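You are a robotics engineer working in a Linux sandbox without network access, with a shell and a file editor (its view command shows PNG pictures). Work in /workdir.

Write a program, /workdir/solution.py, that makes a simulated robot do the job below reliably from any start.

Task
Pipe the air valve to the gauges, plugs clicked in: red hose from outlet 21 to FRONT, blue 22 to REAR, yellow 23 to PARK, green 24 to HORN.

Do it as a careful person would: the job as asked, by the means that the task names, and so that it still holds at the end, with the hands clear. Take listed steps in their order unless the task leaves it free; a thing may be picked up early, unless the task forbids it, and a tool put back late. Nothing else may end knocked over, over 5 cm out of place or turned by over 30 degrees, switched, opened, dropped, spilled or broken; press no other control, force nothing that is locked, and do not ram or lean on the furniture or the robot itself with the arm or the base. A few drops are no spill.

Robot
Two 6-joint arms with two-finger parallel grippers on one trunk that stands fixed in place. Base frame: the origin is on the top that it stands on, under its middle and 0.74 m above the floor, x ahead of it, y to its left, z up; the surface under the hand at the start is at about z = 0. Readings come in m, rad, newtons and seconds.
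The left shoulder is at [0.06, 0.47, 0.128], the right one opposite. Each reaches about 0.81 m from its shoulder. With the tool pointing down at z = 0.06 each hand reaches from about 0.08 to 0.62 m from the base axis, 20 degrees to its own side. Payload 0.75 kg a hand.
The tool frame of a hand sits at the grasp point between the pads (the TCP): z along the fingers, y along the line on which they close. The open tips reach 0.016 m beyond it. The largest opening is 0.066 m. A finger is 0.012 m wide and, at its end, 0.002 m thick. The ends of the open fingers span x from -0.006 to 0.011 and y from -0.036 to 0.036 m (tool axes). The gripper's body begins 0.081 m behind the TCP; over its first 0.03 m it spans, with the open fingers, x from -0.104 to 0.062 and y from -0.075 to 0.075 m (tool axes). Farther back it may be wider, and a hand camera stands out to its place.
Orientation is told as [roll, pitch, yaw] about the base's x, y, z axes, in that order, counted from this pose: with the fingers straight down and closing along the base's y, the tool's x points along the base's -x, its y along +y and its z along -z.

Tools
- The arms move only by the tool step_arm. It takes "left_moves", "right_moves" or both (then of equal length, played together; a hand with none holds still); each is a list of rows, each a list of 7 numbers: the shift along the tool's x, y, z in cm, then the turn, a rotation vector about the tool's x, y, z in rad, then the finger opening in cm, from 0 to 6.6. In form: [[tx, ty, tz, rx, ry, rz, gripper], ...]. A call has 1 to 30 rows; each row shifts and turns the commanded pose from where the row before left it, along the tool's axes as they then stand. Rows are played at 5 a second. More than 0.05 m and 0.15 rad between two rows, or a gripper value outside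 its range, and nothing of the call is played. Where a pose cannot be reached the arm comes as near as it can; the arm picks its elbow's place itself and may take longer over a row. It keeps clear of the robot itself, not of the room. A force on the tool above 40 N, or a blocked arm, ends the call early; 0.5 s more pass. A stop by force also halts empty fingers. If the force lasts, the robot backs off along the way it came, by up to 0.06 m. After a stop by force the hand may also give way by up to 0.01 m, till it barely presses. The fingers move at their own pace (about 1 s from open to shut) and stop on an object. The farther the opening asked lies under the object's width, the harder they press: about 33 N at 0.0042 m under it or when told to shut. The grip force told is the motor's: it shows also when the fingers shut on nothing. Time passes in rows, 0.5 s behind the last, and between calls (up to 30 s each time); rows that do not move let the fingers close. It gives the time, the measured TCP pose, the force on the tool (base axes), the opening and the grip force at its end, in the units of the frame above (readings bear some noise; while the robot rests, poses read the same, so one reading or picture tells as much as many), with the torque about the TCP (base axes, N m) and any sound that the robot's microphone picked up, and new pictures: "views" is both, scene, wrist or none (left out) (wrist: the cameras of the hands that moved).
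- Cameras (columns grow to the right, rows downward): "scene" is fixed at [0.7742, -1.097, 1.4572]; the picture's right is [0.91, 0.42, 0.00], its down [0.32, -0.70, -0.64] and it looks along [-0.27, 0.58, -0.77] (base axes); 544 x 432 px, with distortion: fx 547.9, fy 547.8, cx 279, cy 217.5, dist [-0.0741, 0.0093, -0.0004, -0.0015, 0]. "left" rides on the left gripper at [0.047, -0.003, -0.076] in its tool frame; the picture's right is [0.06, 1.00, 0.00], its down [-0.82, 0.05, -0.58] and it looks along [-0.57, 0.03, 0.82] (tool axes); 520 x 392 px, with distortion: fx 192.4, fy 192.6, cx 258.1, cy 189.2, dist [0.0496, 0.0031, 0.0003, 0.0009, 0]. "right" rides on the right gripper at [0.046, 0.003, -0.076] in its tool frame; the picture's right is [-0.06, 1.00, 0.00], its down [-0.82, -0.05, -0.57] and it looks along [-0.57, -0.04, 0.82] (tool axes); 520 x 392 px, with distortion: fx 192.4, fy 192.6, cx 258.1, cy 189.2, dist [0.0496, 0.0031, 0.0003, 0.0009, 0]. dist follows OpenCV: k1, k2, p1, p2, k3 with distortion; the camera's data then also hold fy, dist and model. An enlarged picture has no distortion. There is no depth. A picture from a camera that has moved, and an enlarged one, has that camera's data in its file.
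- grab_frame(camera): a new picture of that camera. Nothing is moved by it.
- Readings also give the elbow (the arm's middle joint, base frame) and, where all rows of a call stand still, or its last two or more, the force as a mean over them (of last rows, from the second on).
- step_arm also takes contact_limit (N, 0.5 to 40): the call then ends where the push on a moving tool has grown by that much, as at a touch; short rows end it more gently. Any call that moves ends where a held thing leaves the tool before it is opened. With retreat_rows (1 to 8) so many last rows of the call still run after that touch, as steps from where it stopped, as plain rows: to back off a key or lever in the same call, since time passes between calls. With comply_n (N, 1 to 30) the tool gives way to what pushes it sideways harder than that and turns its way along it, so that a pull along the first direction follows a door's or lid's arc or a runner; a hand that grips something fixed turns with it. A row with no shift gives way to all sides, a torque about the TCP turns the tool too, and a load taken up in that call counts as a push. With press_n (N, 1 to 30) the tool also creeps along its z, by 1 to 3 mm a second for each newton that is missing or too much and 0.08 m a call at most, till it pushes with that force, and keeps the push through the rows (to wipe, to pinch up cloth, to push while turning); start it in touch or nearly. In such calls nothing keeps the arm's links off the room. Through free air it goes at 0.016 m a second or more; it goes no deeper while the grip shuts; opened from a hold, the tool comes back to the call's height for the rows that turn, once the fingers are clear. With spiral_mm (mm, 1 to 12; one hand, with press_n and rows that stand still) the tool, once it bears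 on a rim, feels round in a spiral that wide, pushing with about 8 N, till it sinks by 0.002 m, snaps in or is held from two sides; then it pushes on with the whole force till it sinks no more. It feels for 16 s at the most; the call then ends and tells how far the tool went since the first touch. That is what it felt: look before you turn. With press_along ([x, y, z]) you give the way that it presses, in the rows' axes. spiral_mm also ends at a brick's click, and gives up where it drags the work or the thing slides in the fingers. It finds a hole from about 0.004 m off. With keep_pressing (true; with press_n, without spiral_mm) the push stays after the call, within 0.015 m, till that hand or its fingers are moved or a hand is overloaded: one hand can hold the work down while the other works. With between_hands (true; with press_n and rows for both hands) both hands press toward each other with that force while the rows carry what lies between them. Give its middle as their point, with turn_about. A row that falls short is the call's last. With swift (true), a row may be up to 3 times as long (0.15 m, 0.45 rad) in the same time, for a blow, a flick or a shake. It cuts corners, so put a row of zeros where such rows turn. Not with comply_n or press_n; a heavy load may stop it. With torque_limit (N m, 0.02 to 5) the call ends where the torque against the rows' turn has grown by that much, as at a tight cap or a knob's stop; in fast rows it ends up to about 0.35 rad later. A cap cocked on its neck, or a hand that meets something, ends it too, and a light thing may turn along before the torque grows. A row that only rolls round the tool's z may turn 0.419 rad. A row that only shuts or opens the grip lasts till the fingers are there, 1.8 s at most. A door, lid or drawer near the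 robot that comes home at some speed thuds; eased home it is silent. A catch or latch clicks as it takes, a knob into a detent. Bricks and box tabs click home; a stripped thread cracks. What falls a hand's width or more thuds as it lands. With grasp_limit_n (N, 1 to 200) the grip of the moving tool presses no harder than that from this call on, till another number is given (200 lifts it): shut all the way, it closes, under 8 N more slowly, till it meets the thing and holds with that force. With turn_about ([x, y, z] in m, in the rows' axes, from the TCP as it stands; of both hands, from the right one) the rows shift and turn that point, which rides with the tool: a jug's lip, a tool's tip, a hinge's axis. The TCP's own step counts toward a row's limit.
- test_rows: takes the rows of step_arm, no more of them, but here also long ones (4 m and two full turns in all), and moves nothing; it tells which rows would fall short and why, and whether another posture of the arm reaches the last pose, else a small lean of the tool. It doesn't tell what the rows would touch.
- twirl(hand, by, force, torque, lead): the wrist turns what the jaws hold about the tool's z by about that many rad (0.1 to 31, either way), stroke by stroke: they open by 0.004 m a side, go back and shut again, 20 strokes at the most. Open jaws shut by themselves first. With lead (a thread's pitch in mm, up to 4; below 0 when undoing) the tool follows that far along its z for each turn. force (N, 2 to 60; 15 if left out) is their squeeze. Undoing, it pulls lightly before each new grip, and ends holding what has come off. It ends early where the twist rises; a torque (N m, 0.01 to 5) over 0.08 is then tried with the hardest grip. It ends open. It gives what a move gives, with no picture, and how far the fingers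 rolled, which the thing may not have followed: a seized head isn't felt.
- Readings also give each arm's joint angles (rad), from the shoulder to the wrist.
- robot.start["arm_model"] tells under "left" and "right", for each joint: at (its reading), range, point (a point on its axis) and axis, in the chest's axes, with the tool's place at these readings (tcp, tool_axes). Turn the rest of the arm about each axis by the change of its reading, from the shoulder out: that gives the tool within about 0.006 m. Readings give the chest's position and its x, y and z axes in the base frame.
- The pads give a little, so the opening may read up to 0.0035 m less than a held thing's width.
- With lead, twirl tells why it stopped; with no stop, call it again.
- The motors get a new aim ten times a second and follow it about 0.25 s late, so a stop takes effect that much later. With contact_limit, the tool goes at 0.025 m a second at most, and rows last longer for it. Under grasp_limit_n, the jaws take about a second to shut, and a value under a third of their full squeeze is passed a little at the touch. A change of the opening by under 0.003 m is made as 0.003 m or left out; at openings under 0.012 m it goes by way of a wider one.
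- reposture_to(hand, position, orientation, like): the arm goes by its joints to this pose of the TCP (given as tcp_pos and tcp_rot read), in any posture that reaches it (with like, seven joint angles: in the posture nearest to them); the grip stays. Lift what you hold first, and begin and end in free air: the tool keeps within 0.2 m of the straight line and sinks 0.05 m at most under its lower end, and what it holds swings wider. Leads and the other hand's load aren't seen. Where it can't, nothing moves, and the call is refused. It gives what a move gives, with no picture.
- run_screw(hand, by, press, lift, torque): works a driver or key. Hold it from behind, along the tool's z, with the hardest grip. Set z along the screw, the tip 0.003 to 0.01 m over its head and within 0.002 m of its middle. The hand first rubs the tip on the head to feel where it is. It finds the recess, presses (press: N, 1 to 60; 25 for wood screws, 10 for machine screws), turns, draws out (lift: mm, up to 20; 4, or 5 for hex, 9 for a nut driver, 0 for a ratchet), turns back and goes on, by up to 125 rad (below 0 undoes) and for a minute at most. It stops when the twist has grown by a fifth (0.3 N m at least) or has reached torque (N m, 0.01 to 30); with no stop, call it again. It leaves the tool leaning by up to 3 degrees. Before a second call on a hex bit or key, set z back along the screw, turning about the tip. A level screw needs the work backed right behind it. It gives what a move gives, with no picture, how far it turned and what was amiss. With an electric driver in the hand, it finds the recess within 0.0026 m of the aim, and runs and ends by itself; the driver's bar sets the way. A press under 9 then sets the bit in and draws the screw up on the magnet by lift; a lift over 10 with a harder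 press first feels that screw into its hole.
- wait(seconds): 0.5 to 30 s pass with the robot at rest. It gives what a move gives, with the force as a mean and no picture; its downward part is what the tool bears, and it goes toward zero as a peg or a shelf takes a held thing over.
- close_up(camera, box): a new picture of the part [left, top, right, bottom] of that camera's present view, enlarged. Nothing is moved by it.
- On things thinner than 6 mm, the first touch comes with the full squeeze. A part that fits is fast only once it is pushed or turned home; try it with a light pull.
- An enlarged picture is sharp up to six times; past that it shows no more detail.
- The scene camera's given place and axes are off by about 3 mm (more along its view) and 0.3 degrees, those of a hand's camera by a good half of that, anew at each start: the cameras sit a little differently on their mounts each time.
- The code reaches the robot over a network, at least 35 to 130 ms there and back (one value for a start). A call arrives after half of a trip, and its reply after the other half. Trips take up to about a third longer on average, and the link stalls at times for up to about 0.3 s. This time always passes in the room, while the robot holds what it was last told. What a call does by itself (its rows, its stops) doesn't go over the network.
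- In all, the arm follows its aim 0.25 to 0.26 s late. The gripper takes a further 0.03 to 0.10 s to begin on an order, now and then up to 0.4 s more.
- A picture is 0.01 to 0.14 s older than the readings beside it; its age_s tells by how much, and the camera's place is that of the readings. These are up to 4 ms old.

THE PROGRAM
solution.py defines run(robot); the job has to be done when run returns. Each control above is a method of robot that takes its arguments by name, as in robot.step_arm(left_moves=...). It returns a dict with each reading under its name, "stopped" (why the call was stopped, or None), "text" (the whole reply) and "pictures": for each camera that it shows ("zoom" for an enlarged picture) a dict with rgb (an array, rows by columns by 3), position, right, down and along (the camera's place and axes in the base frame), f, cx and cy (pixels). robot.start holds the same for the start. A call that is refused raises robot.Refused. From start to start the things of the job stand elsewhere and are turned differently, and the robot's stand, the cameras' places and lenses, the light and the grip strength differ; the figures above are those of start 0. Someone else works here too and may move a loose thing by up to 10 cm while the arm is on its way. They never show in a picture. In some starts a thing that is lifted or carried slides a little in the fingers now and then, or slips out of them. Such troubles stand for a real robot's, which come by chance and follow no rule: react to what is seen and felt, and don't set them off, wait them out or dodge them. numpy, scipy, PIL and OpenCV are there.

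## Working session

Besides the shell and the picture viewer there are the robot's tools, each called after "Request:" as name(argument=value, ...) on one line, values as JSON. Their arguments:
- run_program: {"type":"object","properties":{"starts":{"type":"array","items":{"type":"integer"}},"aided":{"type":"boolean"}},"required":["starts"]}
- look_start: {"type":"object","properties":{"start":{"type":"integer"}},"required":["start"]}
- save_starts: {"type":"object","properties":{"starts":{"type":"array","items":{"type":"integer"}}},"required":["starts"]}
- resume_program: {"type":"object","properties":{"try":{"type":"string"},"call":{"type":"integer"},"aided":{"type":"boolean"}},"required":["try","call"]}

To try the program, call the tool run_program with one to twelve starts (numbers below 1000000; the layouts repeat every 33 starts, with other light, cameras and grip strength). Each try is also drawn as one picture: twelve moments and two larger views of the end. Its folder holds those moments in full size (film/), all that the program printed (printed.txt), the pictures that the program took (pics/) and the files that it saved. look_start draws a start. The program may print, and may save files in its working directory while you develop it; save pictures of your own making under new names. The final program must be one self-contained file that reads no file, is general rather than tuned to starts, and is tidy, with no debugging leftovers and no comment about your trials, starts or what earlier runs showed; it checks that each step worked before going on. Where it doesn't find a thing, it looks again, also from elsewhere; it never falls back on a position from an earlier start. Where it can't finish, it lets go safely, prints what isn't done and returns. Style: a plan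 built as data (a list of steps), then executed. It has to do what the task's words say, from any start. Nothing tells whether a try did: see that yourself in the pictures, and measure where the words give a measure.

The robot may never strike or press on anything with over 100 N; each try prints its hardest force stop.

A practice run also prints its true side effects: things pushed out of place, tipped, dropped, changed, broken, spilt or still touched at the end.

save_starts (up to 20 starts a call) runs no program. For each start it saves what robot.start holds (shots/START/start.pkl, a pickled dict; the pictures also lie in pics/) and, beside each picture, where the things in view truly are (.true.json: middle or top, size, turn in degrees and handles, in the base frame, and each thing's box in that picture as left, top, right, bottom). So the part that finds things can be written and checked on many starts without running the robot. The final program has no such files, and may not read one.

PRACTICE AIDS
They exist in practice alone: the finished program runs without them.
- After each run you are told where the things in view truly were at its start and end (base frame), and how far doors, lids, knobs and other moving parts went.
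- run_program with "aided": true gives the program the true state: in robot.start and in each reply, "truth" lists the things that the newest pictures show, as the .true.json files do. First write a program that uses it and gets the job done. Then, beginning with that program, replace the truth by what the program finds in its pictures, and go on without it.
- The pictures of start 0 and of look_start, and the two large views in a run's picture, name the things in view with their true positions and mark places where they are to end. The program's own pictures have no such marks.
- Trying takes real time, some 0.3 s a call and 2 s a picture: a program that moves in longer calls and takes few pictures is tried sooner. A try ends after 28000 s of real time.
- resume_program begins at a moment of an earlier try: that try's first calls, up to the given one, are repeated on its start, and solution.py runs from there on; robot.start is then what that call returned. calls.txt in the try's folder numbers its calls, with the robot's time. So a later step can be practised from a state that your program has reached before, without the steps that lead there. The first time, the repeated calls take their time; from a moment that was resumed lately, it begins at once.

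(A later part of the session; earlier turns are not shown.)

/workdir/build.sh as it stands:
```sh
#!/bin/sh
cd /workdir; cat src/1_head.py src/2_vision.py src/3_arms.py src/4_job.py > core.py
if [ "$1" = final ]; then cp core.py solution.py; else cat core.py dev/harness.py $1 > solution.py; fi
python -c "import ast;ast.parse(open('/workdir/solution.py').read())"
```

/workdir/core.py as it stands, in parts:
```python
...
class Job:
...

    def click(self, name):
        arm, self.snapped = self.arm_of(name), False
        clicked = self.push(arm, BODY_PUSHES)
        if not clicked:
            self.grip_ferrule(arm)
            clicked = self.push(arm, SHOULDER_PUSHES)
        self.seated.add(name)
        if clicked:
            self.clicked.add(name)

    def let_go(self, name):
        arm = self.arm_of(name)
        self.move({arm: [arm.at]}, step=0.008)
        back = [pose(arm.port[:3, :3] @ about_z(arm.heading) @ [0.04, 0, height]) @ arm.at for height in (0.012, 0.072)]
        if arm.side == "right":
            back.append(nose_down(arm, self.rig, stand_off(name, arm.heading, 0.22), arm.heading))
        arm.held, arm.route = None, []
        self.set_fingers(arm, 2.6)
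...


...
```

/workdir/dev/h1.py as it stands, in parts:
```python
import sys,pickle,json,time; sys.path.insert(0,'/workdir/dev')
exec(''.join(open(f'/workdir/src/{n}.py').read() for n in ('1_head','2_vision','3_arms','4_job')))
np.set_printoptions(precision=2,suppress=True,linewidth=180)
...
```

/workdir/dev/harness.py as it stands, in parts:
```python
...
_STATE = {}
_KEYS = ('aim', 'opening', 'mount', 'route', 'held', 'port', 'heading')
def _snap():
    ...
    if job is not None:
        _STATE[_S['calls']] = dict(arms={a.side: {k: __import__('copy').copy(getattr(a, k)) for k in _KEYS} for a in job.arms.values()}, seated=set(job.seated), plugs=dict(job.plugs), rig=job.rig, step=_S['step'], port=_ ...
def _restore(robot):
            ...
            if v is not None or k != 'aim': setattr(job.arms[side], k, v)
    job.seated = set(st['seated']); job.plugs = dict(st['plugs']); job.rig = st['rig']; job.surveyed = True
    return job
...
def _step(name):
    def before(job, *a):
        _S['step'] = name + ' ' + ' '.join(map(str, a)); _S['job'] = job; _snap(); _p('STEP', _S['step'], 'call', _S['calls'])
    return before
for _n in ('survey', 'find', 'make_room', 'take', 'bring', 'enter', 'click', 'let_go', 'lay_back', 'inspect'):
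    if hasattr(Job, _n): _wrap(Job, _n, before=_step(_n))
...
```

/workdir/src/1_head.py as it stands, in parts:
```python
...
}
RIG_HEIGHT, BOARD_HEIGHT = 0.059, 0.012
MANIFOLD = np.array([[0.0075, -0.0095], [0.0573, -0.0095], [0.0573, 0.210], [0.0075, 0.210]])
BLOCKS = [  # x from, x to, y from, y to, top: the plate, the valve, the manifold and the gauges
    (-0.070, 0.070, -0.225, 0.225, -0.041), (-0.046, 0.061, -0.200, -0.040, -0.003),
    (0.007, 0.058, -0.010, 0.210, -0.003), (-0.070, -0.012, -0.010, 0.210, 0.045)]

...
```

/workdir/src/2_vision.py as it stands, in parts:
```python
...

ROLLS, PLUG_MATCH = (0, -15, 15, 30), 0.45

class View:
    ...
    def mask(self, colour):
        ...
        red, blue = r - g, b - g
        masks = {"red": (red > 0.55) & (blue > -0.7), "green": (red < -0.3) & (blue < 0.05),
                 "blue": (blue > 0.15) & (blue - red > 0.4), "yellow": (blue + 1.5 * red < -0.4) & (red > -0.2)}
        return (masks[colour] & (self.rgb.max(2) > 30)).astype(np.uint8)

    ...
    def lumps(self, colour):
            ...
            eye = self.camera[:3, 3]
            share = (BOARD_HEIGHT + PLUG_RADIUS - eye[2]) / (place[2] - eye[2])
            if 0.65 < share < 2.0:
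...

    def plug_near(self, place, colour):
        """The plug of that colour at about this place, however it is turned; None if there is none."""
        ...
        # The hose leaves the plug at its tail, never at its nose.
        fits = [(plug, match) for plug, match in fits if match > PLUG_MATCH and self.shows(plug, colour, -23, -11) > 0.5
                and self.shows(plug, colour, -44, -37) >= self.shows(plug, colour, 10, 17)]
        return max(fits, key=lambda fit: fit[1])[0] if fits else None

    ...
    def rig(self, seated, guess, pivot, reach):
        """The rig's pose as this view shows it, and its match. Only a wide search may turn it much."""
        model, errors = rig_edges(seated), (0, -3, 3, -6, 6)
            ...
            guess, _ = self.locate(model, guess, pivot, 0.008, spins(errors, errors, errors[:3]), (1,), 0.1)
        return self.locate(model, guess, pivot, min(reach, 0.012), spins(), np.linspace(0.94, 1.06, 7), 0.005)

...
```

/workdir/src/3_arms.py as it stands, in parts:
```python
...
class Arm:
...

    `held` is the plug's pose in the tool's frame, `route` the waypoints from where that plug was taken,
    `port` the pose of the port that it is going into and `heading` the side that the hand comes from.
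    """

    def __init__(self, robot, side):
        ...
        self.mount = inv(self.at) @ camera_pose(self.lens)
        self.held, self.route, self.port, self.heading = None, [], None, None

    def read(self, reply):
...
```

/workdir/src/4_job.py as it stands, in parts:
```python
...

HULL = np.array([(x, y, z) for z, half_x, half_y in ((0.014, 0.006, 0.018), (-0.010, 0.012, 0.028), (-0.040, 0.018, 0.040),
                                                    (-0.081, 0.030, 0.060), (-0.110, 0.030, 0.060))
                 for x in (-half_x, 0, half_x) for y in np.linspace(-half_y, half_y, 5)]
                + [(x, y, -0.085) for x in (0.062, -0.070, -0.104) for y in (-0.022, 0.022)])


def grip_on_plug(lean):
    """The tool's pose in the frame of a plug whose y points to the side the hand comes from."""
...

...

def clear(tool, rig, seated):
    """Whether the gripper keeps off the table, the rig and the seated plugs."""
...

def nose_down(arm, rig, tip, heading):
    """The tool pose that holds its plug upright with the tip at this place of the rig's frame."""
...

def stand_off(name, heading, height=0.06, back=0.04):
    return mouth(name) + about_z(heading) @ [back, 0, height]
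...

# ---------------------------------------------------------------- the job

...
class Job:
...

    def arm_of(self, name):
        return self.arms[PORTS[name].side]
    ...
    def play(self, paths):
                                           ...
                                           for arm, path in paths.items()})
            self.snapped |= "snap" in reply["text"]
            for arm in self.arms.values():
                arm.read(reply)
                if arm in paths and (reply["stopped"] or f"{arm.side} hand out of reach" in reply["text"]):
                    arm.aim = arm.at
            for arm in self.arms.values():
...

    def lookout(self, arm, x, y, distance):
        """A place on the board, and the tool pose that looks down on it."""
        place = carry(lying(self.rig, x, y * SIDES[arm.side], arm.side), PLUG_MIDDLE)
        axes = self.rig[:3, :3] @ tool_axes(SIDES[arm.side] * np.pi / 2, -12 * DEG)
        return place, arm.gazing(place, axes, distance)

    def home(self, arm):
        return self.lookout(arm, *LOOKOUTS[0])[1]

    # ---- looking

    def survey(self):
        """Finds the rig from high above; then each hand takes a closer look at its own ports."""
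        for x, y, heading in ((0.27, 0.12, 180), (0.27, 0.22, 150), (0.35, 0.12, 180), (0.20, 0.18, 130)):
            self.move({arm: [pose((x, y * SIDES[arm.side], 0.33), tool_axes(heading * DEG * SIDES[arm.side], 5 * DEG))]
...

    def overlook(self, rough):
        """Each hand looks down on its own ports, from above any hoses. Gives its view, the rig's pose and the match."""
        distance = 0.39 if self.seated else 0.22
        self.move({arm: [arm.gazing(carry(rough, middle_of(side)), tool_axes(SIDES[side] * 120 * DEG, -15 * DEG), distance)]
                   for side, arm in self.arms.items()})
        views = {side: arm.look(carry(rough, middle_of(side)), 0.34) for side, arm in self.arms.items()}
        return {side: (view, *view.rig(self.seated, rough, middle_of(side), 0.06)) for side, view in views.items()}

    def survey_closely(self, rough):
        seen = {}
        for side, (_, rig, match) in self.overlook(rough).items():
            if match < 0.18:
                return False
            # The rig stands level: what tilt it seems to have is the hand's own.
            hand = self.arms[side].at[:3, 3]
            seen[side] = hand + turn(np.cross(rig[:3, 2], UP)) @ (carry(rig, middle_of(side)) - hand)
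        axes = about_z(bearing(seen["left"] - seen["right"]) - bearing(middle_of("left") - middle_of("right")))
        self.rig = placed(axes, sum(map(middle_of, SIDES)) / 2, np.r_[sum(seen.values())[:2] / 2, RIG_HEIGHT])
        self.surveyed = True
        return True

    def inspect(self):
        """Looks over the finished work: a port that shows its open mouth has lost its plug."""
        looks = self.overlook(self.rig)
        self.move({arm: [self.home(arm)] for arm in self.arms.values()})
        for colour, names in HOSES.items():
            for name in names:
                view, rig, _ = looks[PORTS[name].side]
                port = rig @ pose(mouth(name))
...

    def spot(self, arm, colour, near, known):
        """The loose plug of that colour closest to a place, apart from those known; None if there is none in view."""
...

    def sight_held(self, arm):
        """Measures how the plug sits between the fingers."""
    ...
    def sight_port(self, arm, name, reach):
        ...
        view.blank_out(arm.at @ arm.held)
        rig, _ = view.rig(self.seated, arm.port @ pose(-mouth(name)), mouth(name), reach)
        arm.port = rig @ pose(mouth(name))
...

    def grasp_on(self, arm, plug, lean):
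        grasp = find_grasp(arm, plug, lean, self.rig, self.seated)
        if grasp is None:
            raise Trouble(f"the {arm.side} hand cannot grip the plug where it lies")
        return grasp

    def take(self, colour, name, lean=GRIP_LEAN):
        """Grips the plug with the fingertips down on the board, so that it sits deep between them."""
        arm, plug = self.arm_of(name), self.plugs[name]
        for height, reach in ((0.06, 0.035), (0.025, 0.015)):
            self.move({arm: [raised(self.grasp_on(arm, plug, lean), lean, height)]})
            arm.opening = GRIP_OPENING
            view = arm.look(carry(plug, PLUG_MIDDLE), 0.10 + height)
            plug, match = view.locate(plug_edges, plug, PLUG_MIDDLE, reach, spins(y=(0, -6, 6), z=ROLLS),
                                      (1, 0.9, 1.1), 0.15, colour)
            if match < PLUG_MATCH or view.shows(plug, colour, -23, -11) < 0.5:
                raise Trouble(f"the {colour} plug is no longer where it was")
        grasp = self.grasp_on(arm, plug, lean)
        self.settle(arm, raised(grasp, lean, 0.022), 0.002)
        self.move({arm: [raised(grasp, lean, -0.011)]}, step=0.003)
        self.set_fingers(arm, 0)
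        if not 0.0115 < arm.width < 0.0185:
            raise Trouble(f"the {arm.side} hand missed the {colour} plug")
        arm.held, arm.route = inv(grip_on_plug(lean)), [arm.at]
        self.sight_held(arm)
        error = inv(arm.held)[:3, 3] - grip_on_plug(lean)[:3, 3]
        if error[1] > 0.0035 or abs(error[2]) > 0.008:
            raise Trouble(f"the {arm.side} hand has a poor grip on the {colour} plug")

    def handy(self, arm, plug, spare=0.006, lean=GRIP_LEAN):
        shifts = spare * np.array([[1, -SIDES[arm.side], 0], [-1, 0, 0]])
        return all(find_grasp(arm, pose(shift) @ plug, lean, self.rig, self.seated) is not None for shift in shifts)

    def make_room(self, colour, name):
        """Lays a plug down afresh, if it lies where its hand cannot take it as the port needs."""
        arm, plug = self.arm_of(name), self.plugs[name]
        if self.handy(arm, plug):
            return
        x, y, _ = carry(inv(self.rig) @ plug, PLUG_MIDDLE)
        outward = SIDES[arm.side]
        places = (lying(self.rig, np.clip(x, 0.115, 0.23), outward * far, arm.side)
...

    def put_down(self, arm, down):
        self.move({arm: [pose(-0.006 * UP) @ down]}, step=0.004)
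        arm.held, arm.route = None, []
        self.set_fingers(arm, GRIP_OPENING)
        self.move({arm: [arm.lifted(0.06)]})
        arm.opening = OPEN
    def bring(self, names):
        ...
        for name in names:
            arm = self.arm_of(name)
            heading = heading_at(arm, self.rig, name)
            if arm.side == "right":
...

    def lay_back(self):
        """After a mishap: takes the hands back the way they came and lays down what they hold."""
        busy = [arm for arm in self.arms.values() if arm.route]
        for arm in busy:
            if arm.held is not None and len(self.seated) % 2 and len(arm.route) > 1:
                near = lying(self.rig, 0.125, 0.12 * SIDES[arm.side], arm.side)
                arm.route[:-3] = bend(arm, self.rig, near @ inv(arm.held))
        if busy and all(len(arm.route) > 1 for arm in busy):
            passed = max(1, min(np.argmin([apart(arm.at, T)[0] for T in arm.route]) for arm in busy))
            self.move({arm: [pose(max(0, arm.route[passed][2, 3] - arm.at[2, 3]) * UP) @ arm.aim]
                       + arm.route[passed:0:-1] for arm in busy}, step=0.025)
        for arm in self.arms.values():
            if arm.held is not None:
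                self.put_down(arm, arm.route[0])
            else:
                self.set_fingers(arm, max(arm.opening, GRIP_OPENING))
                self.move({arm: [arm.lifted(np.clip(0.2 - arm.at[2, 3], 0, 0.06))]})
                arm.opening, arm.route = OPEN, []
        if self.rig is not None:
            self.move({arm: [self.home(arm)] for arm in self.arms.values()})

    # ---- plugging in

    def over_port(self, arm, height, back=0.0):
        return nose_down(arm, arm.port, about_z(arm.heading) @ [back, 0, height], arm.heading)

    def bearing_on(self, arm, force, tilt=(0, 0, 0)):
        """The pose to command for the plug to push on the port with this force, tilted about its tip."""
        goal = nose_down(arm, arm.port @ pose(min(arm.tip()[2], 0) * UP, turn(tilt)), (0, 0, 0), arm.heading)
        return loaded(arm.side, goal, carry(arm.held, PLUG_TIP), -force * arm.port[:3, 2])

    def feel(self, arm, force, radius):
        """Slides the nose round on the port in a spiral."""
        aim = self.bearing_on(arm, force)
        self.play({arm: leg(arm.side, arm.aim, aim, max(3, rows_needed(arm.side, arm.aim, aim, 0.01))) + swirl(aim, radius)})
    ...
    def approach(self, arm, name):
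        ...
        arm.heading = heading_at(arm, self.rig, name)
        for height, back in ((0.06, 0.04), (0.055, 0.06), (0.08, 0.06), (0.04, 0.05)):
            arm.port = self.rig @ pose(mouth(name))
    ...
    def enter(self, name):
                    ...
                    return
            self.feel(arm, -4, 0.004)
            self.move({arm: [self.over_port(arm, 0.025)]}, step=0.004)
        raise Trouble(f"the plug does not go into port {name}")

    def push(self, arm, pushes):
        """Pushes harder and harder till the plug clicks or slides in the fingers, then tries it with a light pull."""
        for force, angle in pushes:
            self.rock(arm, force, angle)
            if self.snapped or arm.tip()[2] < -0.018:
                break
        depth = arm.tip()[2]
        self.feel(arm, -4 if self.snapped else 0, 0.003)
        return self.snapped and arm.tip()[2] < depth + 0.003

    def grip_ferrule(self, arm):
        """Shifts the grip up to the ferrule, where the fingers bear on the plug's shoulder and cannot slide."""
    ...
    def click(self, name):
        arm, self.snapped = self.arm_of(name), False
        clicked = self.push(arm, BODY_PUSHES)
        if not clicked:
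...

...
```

View /workdir/view/a.png

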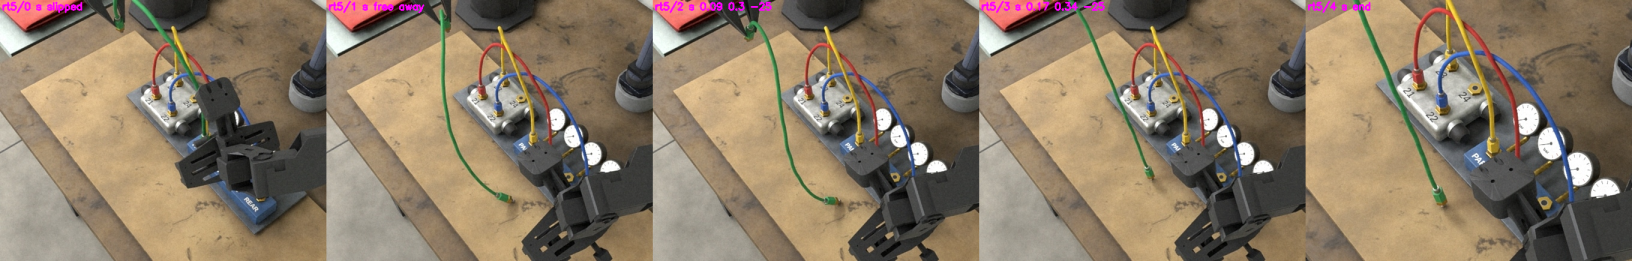

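```bash
cd /workdir && cp -r src /tmp/src_031 && python - <<'E'
import re
def sub(path,a,b,n=1):
    s=open(path).read(); assert s.count(a)>=1,(path,a[:60]); open(path,'w').write(s.replace(a,b) if n==0 else s.replace(a,b,n))
def between(path,a,b,new):
    s=open(path).read(); i=s.index(a); j=s.index(b,i); open(path,'w').write(s[:i]+new+s[j:])
V,A,J,H='src/2_vision.py','src/3_arms.py','src/4_job.py','src/1_head.py'
sub(V,'''        masks = {"red": (red > 0.55) & (blue > -0.7), "green": (red < -0.3) & (blue < 0.05),
                 "blue": (blue > 0.15) & (blue - red > 0.4), "yellow"''','''        masks = {"red": (red > 0.33) & (red + blue > 0.22), "green": (red < -0.25) & (blue < -0.05),
                 "blue": (blue > 0.1) & (blue - red > 0.36), "yellow"''')
sub(V,'''        fits = [(plug, match) for plug, match in fits if match > PLUG_MATCH and self.shows(plug, colour, -23, -11) > 0.5
                and self.shows(plug, colour, -44, -37) >= self.shows(plug, colour, 10, 17)]
''','''        fits = [(plug, match) for plug, match in fits if self.is_plug(plug, match, colour)
                and np.linalg.norm(carry(plug, PLUG_MIDDLE) - place) < 0.07
                and self.shows(plug, colour, -44, -37) >= self.shows(plug, colour, 10, 17)]
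''')
sub(V,'''    def plug_near(self''','''    def is_plug(self, plug, match, colour):
        end_on = abs(unit(plug[:3, 3] - self.camera[:3, 3]) @ plug[:3, 2]) > 0.85
        return match > 0.45 and not end_on and self.shows(plug, colour, -23, -11) > 0.5

    def plug_near(self''')
sub(V,"ROLLS, PLUG_MATCH = (0, -15, 15, 30), 0.45","ROLLS = (0, -15, 15, 30)")
sub(H,"RIG_HEIGHT, BOARD_HEIGHT = 0.059, 0.012","RIG_HEIGHT, LYING_HEIGHT = 0.059, 0.0195  # of the ports' mouths, and of a plug's axis on the board")
sub(V,"(BOARD_HEIGHT + PLUG_RADIUS - eye[2])","(LYING_HEIGHT - eye[2])")
sub(H,'''    (-0.070, 0.070, -0.225, 0.225, -0.041), (-0.046, 0.061, -0.200, -0.040, -0.003),
    (0.007, 0.058, -0.010, 0.210, -0.003), (-0.070, -0.012, -0.010, 0.210, 0.045)]''','''    (-0.070, 0.070, -0.225, 0.225, -0.041), (-0.046, 0.061, -0.200, -0.040, 0.0),
    (0.007, 0.058, -0.010, 0.210, 0.0), (-0.070, -0.012, -0.010, 0.210, 0.045)]''')
sub(A,'''    `held` is the plug's pose in the tool's frame, `route` the waypoints from where that plug was taken,
    `port` the pose of the port that it is going into and `heading` the side that the hand comes from.''','''    `held` is the plug's pose in the tool's frame and `route` the waypoints from where that plug was taken.
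    `target` names the port that it is for, `port` is that port's pose and `heading` the side that the hand comes from.''')
sub(A,"        self.held, self.route, self.port, self.heading = None, [], None, None\n","        self.held, self.route, self.snapped = None, [], False\n        self.target = self.port = self.heading = None\n")

between(J,"HULL = ","def grip_on_plug",'''HULL = np.array([(x, y, z) for z, half_x, half_y in ((0.014, 0.006, 0.018), (-0.010, 0.012, 0.028), (-0.040, 0.018, 0.040),
                                                    (-0.081, 0.020, 0.072), (-0.110, 0.030, 0.060))
                 for x in (-half_x, 0, half_x) for y in np.linspace(-half_y, half_y, 7)]
                + [(x, y, -0.085) for x in (0.062, -0.070, -0.104) for y in (-0.022, 0.022)])


''')
between(J,"def clear(","def nose_down",'''def clear(tool, seated):
    """Whether the gripper, posed in the rig's frame, keeps off the table, the rig and the seated plugs."""
    x, y, z = carry(tool, HULL).T
    plugs = [(p.x - 0.009, p.x + 0.009, p.y - 0.009, p.y + 0.009, 0.12) for p in map(PORTS.get, seated)]
    margin = 0.002
    return z.min() > -RIG_HEIGHT - 0.004 and not any(
        np.any((x > x0 - margin) & (x < x1 + margin) & (y > y0 - margin) & (y < y1 + margin) & (z < top + margin))
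        for x0, x1, y0, y1, top in BLOCKS + plugs)


def lying(x, y, nose):
    """In the rig's frame: a plug on the board with its middle at this place and its nose in this direction."""
    return placed(axes_along(unit(np.array([*nose[:2], 0.0]))), PLUG_MIDDLE, np.array([x, y, LYING_HEIGHT - RIG_HEIGHT]))


def lies_flat(plug):
    return abs(plug[2, 2]) < 0.25 and carry(plug, PLUG_MIDDLE)[2] < LYING_HEIGHT + 0.02


def find_grasp(arm, plug, lean, rig, seated, most):
    """The tool pose on the plug, rolled round it as little as arm and rig allow, by `most` degrees; else None."""
    plug = pose(plug[:3, 3], axes_along(plug[:3, 2]))
    local = inv(rig) @ plug
    if lies_flat(plug):  # its seeming slope and height are the hand's own error
        local = lying(*carry(local, PLUG_MIDDLE)[:2], local[:3, 2])
    elif abs(plug[2, 2]) > 0.6:
        most = 180
    for roll in sorted(np.arange(-most, most + 1, 10), key=abs):
        way = [raised(pose(axes=about_z(roll * DEG)) @ grip_on_plug(lean), lean, height) for height in (0, 0.03, 0.06)]
        if all(reaches(arm.side, plug @ T) and clear(local @ T, seated) for T in way):
            return plug @ way[0]
    return None


''')
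sub(J,"def stand_off(name, heading, height=0.06, back=0.04):","def stand_off(name, heading, height=0.055, back=0.06):")
between(J,"# ---------------------------------------------------------------- the job","    def arm_of",'''def uncoil(arm, rig, lane):
    """Waypoints that lift a hose by one plug till it hangs free, and then lay it along the lane like a rope."""
    outward = SIDES[arm.side]
    for y in np.arange(0.05, 0.45, 0.01):
        top = rig @ pose((lane, y * outward, 0.31), tool_axes(outward * np.pi / 2, -GRIP_LEAN))
        if reaches(arm.side, top):
            break
    down = rig @ lying(lane, (y + 0.28) * outward, (0, outward)) @ inv(arm.held)
    shift = down[:3, 3] + 0.02 * UP - top[:3, 3]
    return [top] + [pose(top[:3, 3] + shift * [*[np.sin(s * np.pi / 2)] * 2, s], T[:3, :3])
                    for T, s in zip(leg(arm.side, top, down, 6), np.arange(1, 7) / 6)] + [down]


# ---------------------------------------------------------------- the job

MISHAPS = 12
BODY_PUSHES = ((14, 4), (17, 3), (20, 2.5), (23, 2), (26, 1.5))  # newtons, and degrees of rocking
SHOULDER_PUSHES = ((18, 3), (22, 3), (26, 3), (30, 3), (34, 3))
LOOKOUTS = [  # x and outward y in the rig's frame, and the camera's distance
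    (0.167, 0.255, 0.30), (0.17, 0.03, 0.30), (0.17, 0.50, 0.30), (0.0, 0.32, 0.40), (0.0, 0.10, 0.44)]


class Job:
    """`plugs` holds the pose of each loose plug that was last found, under the name of its port."""

    def __init__(self, robot):
        self.robot = robot
        self.arms = {side: Arm(robot, side) for side in SIDES}
        self.rig, self.lane, self.surveyed = None, None, False
        self.plugs, self.fumbled, self.seated, self.clicked = {}, set(), set(), set()

''')
sub(J,'''            self.snapped |= "snap" in reply["text"]
''','')
sub(J,'''                arm.read(reply)
''','''                arm.read(reply)
                arm.snapped |= arm in paths and "snap" in reply["text"]
''')
between(J,"    def lookout(self","    # ---- looking",'''    def lookout(self, arm, x, y, distance):
        """A place on the board, and a tool pose that looks down on it; slantwise if it is far, but not over the rig."""
        place = carry(self.rig, [x, y * SIDES[arm.side], LYING_HEIGHT - RIG_HEIGHT])
        poses = [arm.gazing(place, self.rig[:3, :3] @ tool_axes(SIDES[arm.side] * np.pi / 2, lean * DEG), distance)
                 for lean in ((-12, -20, -28, -36, -44) if x > 0.1 else (-12, -20))]
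        return place, next((T for T in poses if reaches(arm.side, T)), poses[-1])

    def home(self, arm):
        return self.lookout(arm, *LOOKOUTS[0])[1]

    def go_home(self):
        self.move({arm: [self.home(arm)] for arm in self.arms.values()})

''')
between(J,"    def overlook(self","            # The rig stands level",'''    def overlook(self, rough):
        """Each hand looks down on its own ports, from above any hoses. Gives its view and the rig's pose in it."""
        heading, lean, distance = (120, -15, 0.39) if self.seated else (180, 5, 0.22)
        self.move({arm: [arm.gazing(carry(rough, middle_of(side)), tool_axes(SIDES[side] * heading * DEG, lean * DEG), distance)]
                   for side, arm in self.arms.items()})
        views = {side: arm.look(carry(rough, middle_of(side)), 0.34) for side, arm in self.arms.items()}
        return {side: (view, view.rig(self.seated, rough, middle_of(side), 0.06)) for side, view in views.items()}

    def survey_closely(self, rough):
        seen = {}
        for side, (view, rig) in self.overlook(rough).items():
            matches = [view.match(port_edges, rig @ pose(mouth(name)))
                       for name, port in PORTS.items() if port.side == side and name not in self.seated]
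            if matches and np.median(matches) < (0.4 if self.seated else 0.52):
                return False
''')
sub(J,'''        self.rig = placed(axes, sum(map(middle_of, SIDES)) / 2, np.r_[sum(seen.values())[:2] / 2, RIG_HEIGHT])
        self.surveyed = True
        return True
''','''        rig = placed(axes, sum(map(middle_of, SIDES)) / 2, np.r_[sum(seen.values())[:2] / 2, RIG_HEIGHT])
        self.surveyed = apart(rig, rough)[1] < 10 * DEG and np.hypot(*(carry(rig, middle_of("left")) - seen["left"])[:2]) < 0.018
        if self.surveyed:
            self.rig = rig
        return self.surveyed
''')
sub(J,'''        looks = self.overlook(self.rig)
        self.move({arm: [self.home(arm)] for arm in self.arms.values()})
''','''        looks = self.overlook(self.rig)
        self.go_home()
''')
sub(J,"view, rig, _ = looks[","view, rig = looks[")
sub(V,'''"""The rig's pose as this view shows it, and its match. Only a wide search may turn it much."""''','''"""The rig's pose as this view shows it. Only a wide search may turn it much."""''')
sub(V,"np.linspace(0.94, 1.06, 7), 0.005)","np.linspace(0.94, 1.06, 7), 0.005)[0]")
sub(J,"rig, _ = view.rig(self.seated, arm.port","rig = view.rig(self.seated, arm.port")
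between(J,"    def spot(self","    def sight_held",'''    def spot(self, arm, colour, lookout, known):
        """Looks from there for the nearest loose plug of that colour, apart from those known. None if there is none."""
        near, T = self.lookout(arm, *lookout)
        self.move({other: [T if other is arm else self.home(other)] for other in self.arms.values() if other.held is None})
        taken = [carry(self.rig, mouth(name)) for name in PORTS if colour == "yellow" or name in self.seated]
        taken += [carry(plug, PLUG_MIDDLE) for plug in known]
        places = [place for place in arm.look(near, 0.42).lumps(colour)
                  if all(np.linalg.norm((place - other)[:2]) > 0.025 for other in taken)]
        places.sort(key=lambda place: np.linalg.norm(place - near))
        plugs = (arm.look(place, 0.11).plug_near(place, colour) for place in places[:5])
        return next((plug for plug in plugs if plug is not None and all(apart(plug, other)[0] > 0.05 for other in known)), None)

    def find(self, colour, names):
        """Finds a plug of the hose for each of these ports, or at least one: in front of the rig, then all around it."""
        found = []
        for lookout, arm in product(LOOKOUTS, self.arms.values()):
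            plug = self.spot(arm, colour, lookout, found) if len(found) < len(names) else None
            found += [] if plug is None else [plug]
        self.go_home()
        if not found:
            raise Trouble(f"no {colour} plug is found")
        found.sort(key=lambda plug: plug[1, 3])
        self.plugs = dict(zip(names if found[0][1, 3] < 0 else names[-len(found):], found))
        if self.lane is None:  # the first hose leaves its place free for the others
            self.lane = np.clip(np.mean([(inv(self.rig) @ plug)[0, 3] for plug in found]), 0.13, 0.17)

''')
between(J,"    def grasp_on(self","    def put_down",'''    def grasp_on(self, arm, plug, lean):
        grasp = find_grasp(arm, plug, lean, self.rig, self.seated, 20 if lean == GRIP_LEAN else 40)
        if grasp is None:
            raise Trouble(f"the {arm.side} hand cannot grip the plug where it lies")
        return grasp

    def take(self, colour, name, lean=GRIP_LEAN):
        """Grips the plug with the fingertips down on the board, so that it sits deep between them."""
        arm, plug = self.arm_of(name), self.plugs[name]
        for height, reach in ((0.06, 0.035), (0.025, 0.015)):
            self.fumbled.add(name)
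            self.move({arm: [raised(self.grasp_on(arm, plug, lean), lean, height)]})
            arm.opening = GRIP_OPENING
            view = arm.look(carry(plug, PLUG_MIDDLE), 0.10 + height)
            plug, match = view.locate(plug_edges, plug, PLUG_MIDDLE, reach, spins(y=(0, -6, 6), z=ROLLS),
                                      (1, 0.9, 1.1), 0.15, colour)
            if not view.is_plug(plug, match, colour):
                self.fumbled.discard(name)
                raise Trouble(f"the {colour} plug is no longer where it was")
        grasp = self.grasp_on(arm, plug, lean)
        self.settle(arm, raised(grasp, lean, 0.022), 0.002)
        self.move({arm: [raised(grasp, lean, -0.011)]}, step=0.003)
        self.set_fingers(arm, 0)
        if not 0.0115 < arm.width < 0.0185:
            raise Trouble(f"the {arm.side} hand missed the {colour} plug")
        arm.held, arm.route, arm.target, arm.port, arm.snapped = inv(grip_on_plug(lean)), [arm.at], name, None, False
        self.sight_held(arm)
        error = inv(arm.held)[:3, 3] - grip_on_plug(lean)[:3, 3]
        if lean == GRIP_LEAN and (error[1] > 0.0035 or abs(error[2]) > 0.008):
            raise Trouble(f"the {arm.side} hand has a poor grip on the {colour} plug")
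        self.fumbled.discard(name)

    def handy(self, arm, plug, spare):
        """Whether the plug points outward and its hand can take it as the port needs, with room to spare."""
        farther, nearer = (pose(spare * np.array(shift)) @ plug for shift in ([1, -SIDES[arm.side], 0], [-1, 0, 0]))
        return (plug[1, 2] * SIDES[arm.side] > 0.6 and lies_flat(plug)
                and reaches(arm.side, pose(farther[:3, 3] + 0.06 * UP, axes_along(plug[:3, 2])) @ grip_on_plug(GRIP_LEAN))
                and find_grasp(arm, nearer, GRIP_LEAN, self.rig, self.seated, 10) is not None)

    def any_lean(self, name):
        """A lean of the hand at which it can grip that plug at all; None if there is none."""
        arm, plug = self.arm_of(name), self.plugs[name]
        shifted = [pose(0.005 * np.array(shift)) @ plug for shift in ([1, -SIDES[arm.side], 0], [-1, 0, 0])]
        return next((lean * DEG for most, lean in product((10, 30), (15, 0, -15, -30, 30))
                     if all(find_grasp(arm, T, lean * DEG, self.rig, self.seated, most) is not None for T in shifted)), None)

    def make_room(self, colour, names):
        """Lays the hose down afresh till each hand can take its plug as the port needs."""
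        for _ in range(5):
            awkward = [name for name in names if name not in self.plugs or name in self.fumbled
                       or not self.handy(self.arm_of(name), self.plugs[name], 0.006)]
            if not awkward:
                return
            leans = {name: self.any_lean(name) for name in self.plugs}
            name = next((name for name in awkward + names if leans.get(name) is not None), None)
            if name is None:
                break
            self.take(colour, name, leans[name])
            if name in awkward and len(self.plugs) == len(names):
                self.shift(self.arm_of(name))
            else:
                self.lay_out(self.arm_of(name), colour)
            self.find(colour, names)
        raise Trouble(f"a {colour} plug is out of reach")

    def shift(self, arm):
        """Draws the plug in hand outward to a handy place."""
        outward = SIDES[arm.side]
        x, y, _ = carry(inv(self.rig) @ arm.at @ arm.held, PLUG_MIDDLE)
        x = x if 0.12 < x < 0.24 else self.lane
        far = 0.10 if len(self.seated) % 2 else np.clip(outward * y + 0.02, 0.22, 0.32)
        places = [self.rig @ lying(x, outward * y, (0, outward)) for y in np.arange(far, 0.42, 0.01)]
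        down = next((place for place in places if self.handy(arm, place, 0.018)), places[-1]) @ inv(arm.held)
        height = 0.03 if lies_flat(arm.at @ arm.held) and apart(arm.at, down)[1] < 45 * DEG else 0.10
        arm.route = [arm.at]
        self.move({arm: [arm.lifted(height), pose(height * UP) @ down, pose(0.03 * UP) @ down]}, step=0.015)
        self.put_down(arm, down)

    def lay_out(self, arm, colour):
        """Lays the hose out straight by the plug in hand, and lets go once its other end is seen safe on the board."""
        other = next(other for other in self.arms.values() if other is not arm)
        for _ in range(3):
            *way, down = uncoil(arm, self.rig, self.lane)
            arm.route = [down]
            self.move({arm: [arm.lifted(0.08)] + way, other: [self.home(other)] * (len(way) + 1)}, step=0.02)
            y = SIDES[other.side] * (inv(self.rig) @ down)[1, 3] + HOSE_LENGTH
            plug = self.spot(other, colour, (self.lane, y, 0.30), [arm.at @ arm.held])
            if plug is not None and lies_flat(plug) and 0.08 < (inv(self.rig) @ plug)[0, 3] < 0.24:
                break
        self.put_down(arm, down)

''')
between(J,"    def lay_back(self","    # ---- plugging in",'''    def lay_back(self):
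        """After a mishap: takes the hands back the way they came and lays down what they hold."""
        for arm in self.arms.values():
            if arm.route and arm.snapped:
                self.seated.add(arm.target)
                self.clicked.add(arm.target)
                self.let_go(arm.target)
            elif arm.held is not None and arm.port is not None:
                self.withdraw(arm)
        on_way = [arm for arm in self.arms.values() if len(arm.route) > 1]
        holding = [arm for arm in on_way if arm.held is not None]
        passed = max(1, min((np.argmin([apart(arm.at, T)[0] for T in arm.route]) for arm in on_way), default=0))
        dangling = len(holding) < len(on_way) and passed > 3
        if holding and len(self.seated) % 2:
            arm = holding[0]
            arm.route[:-3] = bend(arm, self.rig, self.rig @ lying(self.lane, 0.12 * SIDES[arm.side], (0, SIDES[arm.side])) @ inv(arm.held))
        if on_way:
            last = min(passed, len(on_way[0].route) - 3) if dangling else 1
            self.move({arm: [pose(max(0, arm.route[passed][2, 3] - arm.at[2, 3]) * UP) @ arm.aim]
                       + arm.route[passed:last - 1:-1] for arm in on_way}, step=0.025)
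        for arm in self.arms.values():
            if arm.held is None:
                self.set_fingers(arm, max(arm.opening, GRIP_OPENING))
                self.move({arm: [arm.lifted(np.clip(0.2 - arm.at[2, 3], 0, 0.06))]})
                arm.opening, arm.route = OPEN, []
        for arm in self.arms.values():
            if arm.held is not None and dangling:
                self.lay_out(arm, next(colour for colour, names in HOSES.items() if arm.target in names))
            elif arm.held is not None:
                self.put_down(arm, arm.route[0])
        if self.rig is not None:
            self.go_home()

''')
sub(J,"((0.06, 0.04), (0.055, 0.06), (0.08, 0.06), (0.04, 0.05))","((0.055, 0.06), (0.04, 0.06), (0.06, 0.04), (0.08, 0.08))")
sub(J,'''            self.feel(arm, -4, 0.004)
            self.move({arm: [self.over_port(arm, 0.025)]}, step=0.004)
        raise Trouble(f"the plug does not go into port {name}")
''','''            self.withdraw(arm)
        raise Trouble(f"the plug does not go into port {name}")

    def withdraw(self, arm):
        if arm.tip()[2] < 0.004:
            self.feel(arm, -4, 0.004)
            self.move({arm: [self.over_port(arm, 0.025)]}, step=0.004)
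''')
between(J,"    def push(self","    def grip_ferrule",'''    def push(self, arm, pushes):
        """Pushes harder and harder till the plug clicks or slides in the fingers, then tries it with a light pull."""
        for force, angle in pushes:
            if not arm.snapped and arm.tip()[2] > -0.018:
                self.rock(arm, force, angle)
        depth = arm.tip()[2]
        self.feel(arm, -4 if arm.snapped else 0, 0.003)
        return arm.snapped and arm.tip()[2] < depth + 0.003

''')
sub(J,"        arm, self.snapped = self.arm_of(name), False\n","        arm = self.arm_of(name)\n")
sub(J,'''        arm.held, arm.route = None, []
        self.set_fingers(arm, 2.6)
''','''        arm.held, arm.route, arm.snapped = None, [], False
        self.set_fingers(arm, 2.6)
''')
between(J,'''            steps += [("find", colour, names)]''','''    return steps + [("inspect",)]''','''            steps += [("find", colour, names), ("make_room", colour, names)]
            steps += [("take", colour, name) for name in names]
            steps += [("bring", names)]
            steps += [("enter", name) for name in names]
            steps += [(action, name) for name in names for action in ("click", "let_go")]
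''')
sub('dev/harness.py',"_KEYS = ('aim', 'opening', 'mount', 'route', 'held', 'port', 'heading')","_KEYS = ('aim', 'opening', 'mount', 'route', 'held', 'port', 'heading', 'target', 'snapped')")
sub('dev/harness.py',"rig=job.rig, step","rig=job.rig, lane=job.lane, step")
sub('dev/harness.py',"job.rig = st['rig']; ","job.rig = st['rig']; job.lane = st.get('lane', 0.147); job.clicked = set(job.seated); ")
sub('dev/harness.py',"'make_room', 'take',","'make_room', 'shift', 'lay_out', 'take',")
sub('dev/harness.py',"' '.join(map(str, a)); _S['job']","' '.join(getattr(x, 'side', None) or str(x) for x in a); _S['job']")
E
./build.sh && echo built
```

```text
built
```

```bash
cd /workdir && cat > dev/ed.py <<'E'
def sub(path,a,b,n=1):
    s=open(path).read(); assert s.count(a)>=1,(path,a[:60]); open(path,'w').write(s.replace(a,b) if n==0 else s.replace(a,b,n))
def between(path,a,b,new):
    s=open(path).read(); i=s.index(a); j=s.index(b,i); open(path,'w').write(s[:i]+new+s[j:])
V,A,J,H=('/workdir/src/'+n+'.py' for n in ('2_vision','3_arms','4_job','1_head'))
E
cd dev; python - <<'E'
from ed import *
sub(J,'''        back = [pose(arm.port[:3, :3] @ about_z(arm.heading) @ [0.04, 0, height]) @ arm.at for height in (0.012, 0.072)]
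        if arm.side == "right":
            back.append(nose_down(arm, self.rig, stand_off(name, arm.heading, 0.22), arm.heading))
''','''        heights = (0.012, 0.072, 0.23) if arm.side == "right" else (0.012, 0.072)
        back = [pose(arm.port[:3, :3] @ about_z(arm.heading) @ [0.04, 0, height]) @ arm.at for height in heights]
''')
sub(J,'''        return arm.snapped and arm.tip()[2] < depth + 0.003
''','''        arm.snapped &= bool(arm.tip()[2] < depth + 0.003)
''')
between(J,"    def click(self","    def let_go",'''    def click(self, name):
        arm = self.arm_of(name)
        self.push(arm, BODY_PUSHES)
        if not arm.snapped:
            self.grip_ferrule(arm)
            self.push(arm, SHOULDER_PUSHES)

''')
sub(J,'''    def let_go(self, name):
        arm = self.arm_of(name)
''','''    def let_go(self, name):
        arm = self.arm_of(name)
        self.seated.add(name)
        if arm.snapped:
            self.clicked.add(name)
''')
sub(J,'''                self.seated.add(arm.target)
                self.clicked.add(arm.target)
''','')
sub(J,"apart(plug, other)[0] > 0.05","apart(plug, other)[0] > 0.06")
between(J,"        farther, nearer =","    def any_lean",'''        farther, nearer = (pose(spare * np.array(shift)) @ plug for shift in ([1, -SIDES[arm.side], 0], [-1, 0, 0]))
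        straight = pose(farther[:3, 3], axes_along(plug[:3, 2])) @ grip_on_plug(GRIP_LEAN)
        return (plug[1, 2] * SIDES[arm.side] > 0.6 and lies_flat(plug) and reaches(arm.side, straight, pose(0.06 * UP) @ straight)
                and find_grasp(arm, nearer, GRIP_LEAN, self.rig, self.seated, 10) is not None)

''')
E
cat > s6.py <<'E'
from h1 import *
import glob,re
Z=[]
for f in glob.glob('/workdir/runs/031*/trace.txt'):
    for l in open(f):
        if ' found {' in l:
            for a,b in re.findall(r'\(array\(\[([^\]]*)\]\), array\(\[([^\]]*)\]\)',l): Z.append([float(a.split(',')[2]),float(b.split(',')[2])])
Z=np.array(Z);print('found z',np.percentile(Z[:,0],[0,5,50,95,100]),'axis z',np.percentile(Z[:,1],[0,5,50,95,100]))
class R: pass
for s in range(33):
    r=R();r.start=pickle.load(open(f'/workdir/shots/{s}/start.pkl','rb'));job=Job(r);W,T=truth(s);job.rig=W;job.lane=.147;o=[]
    for c,names in HOSES.items():
        P=sorted([t for t in T if t['name']==c+' hose plug'],key=lambda t:t['centre'][1])
        for n,t in zip(names,P):
            arm=job.arm_of(n);x,y,_=carry(inv(W),t['centre']);sg=SIDES[arm.side]
            plug=W@lying(x,y-sg*.006,(0,sg));job.plugs[n]=plug
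            if not job.handy(arm,plug,.006):
                l=job.any_lean(n);ys=[yy for yy in np.arange(np.clip(sg*y+.02,.22,.32),.42,.01) if job.handy(arm,W@lying(x if .12<x<.24 else .147,sg*yy,(0,sg)),.018)]
                o.append(f'{n}:lean {None if l is None else round(l/DEG)} y {abs(y):.2f}->{ys[0] if ys else 0:.2f}')
            arm.held=inv(grip_on_plug(GRIP_LEAN))
            try:
                h=heading_at(arm,W,n)
                if abs(h-PORTS[n].heading)>.2: o.append(f'{n} h{(h-PORTS[n].heading)/DEG:+.0f}')
                if sg<0 and not reaches(arm.side,nose_down(arm,W,stand_off(n,h,.23),h)): o.append(n+' HIGH')
            except Trouble: o.append(n+' UNREACH')
        job.seated|=set(names)
    for side,arm in job.arms.items():
        u=uncoil(arm,W,.147);bad=[i for i,t in enumerate(u) if not reaches(side,t)]
        o.append(f'{side[0]} top{u[0][1,3]:.2f} end{u[-1][1,3]:.2f}'+(f' BAD{bad}' if bad else ''))
        bad=[i for i,l in enumerate(LOOKOUTS) if not reaches(side,job.lookout(arm,*l)[1])]
        if bad:o.append(f'look{bad}')
    print(s,W[:2,3].round(2),' | '.join(o))
E
python s6.py
```

```text
found z [-48.6  -41.34 -35.4  -28.89  75.2 ] axis z [-0.6 -0.  -0.   0.1  0.5]
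0 [ 0.26 -0.01] r top-0.07 end-0.34 | l top0.06 end0.33
1 [0.24 0.06] 22:lean 15 y 0.22->0.25 | r top-0.03 end-0.30 | l top0.10 end0.37
2 [ 0.26 -0.09] REAR:lean 15 y 0.28->0.31 | HORN:lean 15 y 0.22->0.27 | r top-0.13 end-0.40 | l top0.06 end0.33
3 [0.25 0.04] 22:lean 15 y 0.22->0.25 | r top-0.04 end-0.31 | l top0.09 end0.36
4 [ 0.26 -0.08] HORN:lean 15 y 0.22->0.25 | r top-0.12 end-0.39 | l top0.04 end0.31
5 [ 0.27 -0.04] HORN:lean 15 y 0.22->0.25 | r top-0.09 end-0.36 | l top0.09 end0.36
6 [ 0.25 -0.  ] r top-0.06 end-0.33 | l top0.05 end0.32
7 [ 0.26 -0.03] r top-0.08 end-0.35 | l top0.06 end0.33
8 [ 0.23 -0.07] r top-0.12 end-0.39 | l top0.03 end0.31
9 [ 0.22 -0.05] r top-0.09 end-0.36 | l top0.02 end0.29
10 [0.24 0.15] 21:lean 15 y 0.22->0.29 | 22:lean 0 y 0.22->0.36 | 24:lean 15 y 0.28->0.32 | r top-0.04 end-0.31 | l top0.20 end0.47
11 [ 0.23 -0.01] r top-0.05 end-0.32 | l top0.05 end0.32
12 [0.26 0.01] r top-0.06 end-0.33 | l top0.06 end0.33
13 [0.25 0.16] 21:lean 15 y 0.22->0.28 | 22:lean 15 y 0.22->0.33 | 24:lean 15 y 0.29->0.31 | r top-0.02 end-0.29 | l top0.19 end0.46
14 [0.24 0.12] 21:lean 15 y 0.22->0.25 | 22:lean 15 y 0.22->0.31 | r top-0.03 end-0.30 | l top0.16 end0.43
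15 [ 0.25 -0.08] HORN:lean 15 y 0.22->0.24 | r top-0.11 end-0.38 | l top0.03 end0.30
16 [ 0.26 -0.07] REAR:lean 15 y 0.28->0.32 | HORN:lean 15 y 0.22->0.27 | r top-0.12 end-0.39 | l top0.07 end0.34
17 [ 0.24 -0.04] r top-0.08 end-0.35 | l top0.03 end0.30
18 [0.25 0.04] 22:lean 15 y 0.22->0.26 | r top-0.05 end-0.32 | l top0.09 end0.36
19 [ 0.29 -0.04] HORN:lean 15 y 0.22->0.26 | r top-0.11 end-0.38 | l top0.11 end0.38
20 [0.25 0.05] 22:lean 15 y 0.22->0.29 | r top-0.06 end-0.33 | l top0.11 end0.38
21 [ 0.24 -0.04] r top-0.08 end-0.35 | l top0.03 end0.30
22 [ 0.23 -0.04] r top-0.08 end-0.35 | l top0.02 end0.29
23 [0.26 0.  ] r top-0.05 end-0.32 | l top0.07 end0.34
24 [0.26 0.14] 21:lean 15 y 0.22->0.28 | 22:lean 15 y 0.22->0.34 | 24:lean 15 y 0.29->0.31 | r top-0.04 end-0.31 | l top0.17 end0.44
25 [ 0.26 -0.02] r top-0.08 end-0.35 | l top0.06 end0.33
26 [0.27 0.02] 22:lean 15 y 0.22->0.28 | r top-0.08 end-0.35 | l top0.08 end0.35
27 [0.28 0.08] 21:lean 15 y 0.22->0.27 | 22:lean 15 y 0.22->0.37 | 24:lean 15 y 0.29->0.32 | r top-0.12 end-0.39 | l top0.14 end0.41
28 [ 0.26 -0.04] HORN:lean 15 y 0.22->0.25 | r top-0.10 end-0.37 | l top0.09 end0.36
29 [ 0.27 -0.02] r top-0.08 end-0.35 | l top0.08 end0.35
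30 [ 0.25 -0.04] r top-0.08 end-0.35 | l top0.04 end0.31
31 [0.25 0.02] r top-0.05 end-0.32 | l top0.07 end0.34
32 [ 0.27 -0.05] HORN:lean 15 y 0.22->0.26 | r top-0.10 end-0.37 | l top0.09 end0.36
```

```bash
cd /workdir/dev; cat > s7.py <<'E'
from h1 import *
class R: pass
for s in range(33):
    r=R();r.start=pickle.load(open(f'/workdir/shots/{s}/start.pkl','rb'));job=Job(r);W,T=truth(s);job.rig=W;o=[]
    for x in (.147,.187,.227):
        m=[]
        for side,arm in job.arms.items():
            sg=SIDES[side]
            m.append([next((yy for yy in np.arange(0,.5,.005) if job.handy(arm,W@lying(x,sg*yy,(0,sg)),sp)),9) for sp in (.006,.018)])
        o.append(f'{.495-m[0][0]-m[1][0]:.2f}/{.495-max(m[0][1]+m[1][0],m[0][0]+m[1][1]):.2f}')
    if float(o[2].split('/')[1])<.03: print(s,W[:2,3].round(2),o)
E
python s7.py
```

```text
19 [ 0.29 -0.04] ['0.17/0.16', '0.10/0.08', '0.01/-0.02']
26 [0.27 0.02] ['0.20/0.17', '0.13/0.10', '0.04/0.02']
27 [0.28 0.08] ['0.18/0.16', '0.11/0.08', '0.02/-0.01']
29 [ 0.27 -0.02] ['0.19/0.17', '0.13/0.10', '0.04/0.02']
32 [ 0.27 -0.05] ['0.20/0.17', '0.13/0.10', '0.04/0.02']
```

```bash
cd /workdir/dev; cat > s8.py <<'E'
from h1 import *
import glob
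for d in sorted(glob.glob('/workdir/runs/031*')):
    S=pickle.load(open(d+'/state.pkl','rb'));o=[]
    for k in sorted(k for k in S if k!='pictures'):
        if S[k]['step'].startswith('bring') and not S.get(k-1,{}).get('step','').startswith('bring'):
            for side,a in S[k]['arms'].items():
                if a['held'] is not None and a['route']:
                    roll=np.degrees(np.arcsin(a['route'][0][2,1]))*SIDES[side]
                    off=(inv(a['held'])[:3,3]-grip_on_plug(GRIP_LEAN)[:3,3])*1000
                    o.append((round(roll),round(off[1],1),round(inverse(side,a['route'][0])[2],2)))
    print(d[-7:],[x for x in o if abs(x[0])>4],'flat',np.percentile([x[1] for x in o if abs(x[0])<=4] or [0],[0,50,100]))
E
python s8.py | sed 's/np.float64//g'
```

```text
start10 [(10, (-0.2), (0.6)), (11, (0.4), (0.66)), (10, (0.7), (0.75)), (10, (0.5), (0.75))] flat [-1.7  -0.35  0.1 ]
start13 [(10, (0.6), (0.74)), (10, (1.1), (0.66))] flat [-2.9  -2.35  1.9 ]
start14 [(11, (1.3), (0.59)), (11, (0.7), (0.58)), (20, (-1.5), (0.72))] flat [-6.7 -6.6 -6.1]
_start2 [(11, (1.0), (0.86)), (20, (-0.3), (0.76))] flat [-3.2 -1.6  0.2]
start24 [] flat [0. 0. 0.]
_start5 [(10, (-1.6), (0.95)), (10, (0.4), (0.93)), (10, (-0.7), (0.75))] flat [-3.3 -2.9 -0.3]
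_start7 [] flat [-2.6 -2.1 -0.1]
_start8 [] flat [-2.    0.25  2.1 ]
```

```bash
cd /workdir && cat > dev/x8.py <<'E'
def _run(R):
    job=_restore(R);arm=job.arms['right'];print(arm.at[:3,3]*1000,arm.force,inverse('right',arm.at).round(2).tolist(),np.degrees(np.arcsin(arm.at[2,1])))
    sc = R.start['pictures']['scene']
    for half in (45,90):
        c = carry(inv(camera_pose(sc)), carry(arm.at,[0,0,-0.07])); c = c[:2] / c[2] * sc['f'] + [sc['cx'], sc['cy']]
        R.close_up(camera='scene', box=[int(c[0]-half), int(c[1]-half*.8), int(c[0]+half), int(c[1]+half*.8)])
    left=job.arms['left']
    for p,h in (([0.40,0.0,0.06],100),):
        T=left.gazing(np.array(p),tool_axes(h*DEG,-50*DEG),0.27);job.move({left:[T]});left.look(np.array([0.35,-0.02,0.06]),0.3)
E
python dev/resume.py 031_start24 41 dev/x8.py
```

```text
take red 21 set()
```

Request:
resume_program(try="031_start24", call=41)

```text
start 24: the program ran to its end; ended at 74 s after 5 calls; force stops 0; side effects: air rig is still touched; picture: runs/035_start24/film.png
truly, at the start (base frame, m): red air hose middle [0.412, 0.156, 0.016]; red hose plug middle [0.394, -0.097, 0.019], turned -94.0 degrees; red hose plug middle [0.432, 0.409, 0.019], turned -93.0 degrees; blue air hose middle [0.492, 0.15, 0.016]; blue hose plug middle [0.474, -0.103, 0.019], turned -93.0 degrees; blue hose plug middle [0.512, 0.403, 0.019], turned -93.0 degrees; yellow air hose middle [0.367, 0.095, 0.016]; yellow hose plug middle [0.349, -0.158, 0.019], turned -94.0 degrees; yellow hose plug middle [0.387, 0.348, 0.019], turned -93.0 degrees; green air hose middle [0.447, 0.089, 0.016]; green hose plug middle [0.429, -0.164, 0.019], turned -94.0 degrees; green hose plug middle [0.467, 0.342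, 0.019], turned -93.0 degrees; air valve test rig middle [0.265, 0.135, 0.058], turned 86.0 degrees; air valve job board middle [0.353, 0.128, 0.006], turned 86.0 degrees
truly, at the end (base frame, m): red air hose middle [0.412, 0.156, 0.016]; red hose plug middle [0.393, -0.097, 0.019], turned -94.0 degrees; red hose plug middle [0.432, 0.409, 0.019], turned -92.0 degrees; blue air hose middle [0.492, 0.15, 0.016]; blue hose plug middle [0.474, -0.103, 0.019], turned -93.0 degrees; blue hose plug middle [0.512, 0.403, 0.019], turned -93.0 degrees; yellow air hose middle [0.367, 0.095, 0.016]; yellow hose plug middle [0.349, -0.158, 0.019], turned -94.0 degrees; yellow hose plug middle [0.387, 0.348, 0.019], turned -93.0 degrees; green air hose middle [0.447, 0.089, 0.016]; green hose plug middle [0.429, -0.164, 0.019], turned -94.0 degrees; green hose plug middle [0.467, 0.342, 0.019], turned -93.0 degrees; air valve job board middle [0.353, 0.129, 0.006], turned 86.0 degrees; air valve test rig middle [0.265, 0.135, 0.058], turned 86.0 degrees
[385.1 -81.8  37.9] [ -8.2 -11.1  18.9] [1.07, 1.06, 0.63, -0.57, 1.95, -0.4] -19.41542670020466
seated 0 real 6
```

```bash
cd /workdir && python dev/showlog.py 3 1.0 "035_start24:range(3)"
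```

```text
(no output)
```

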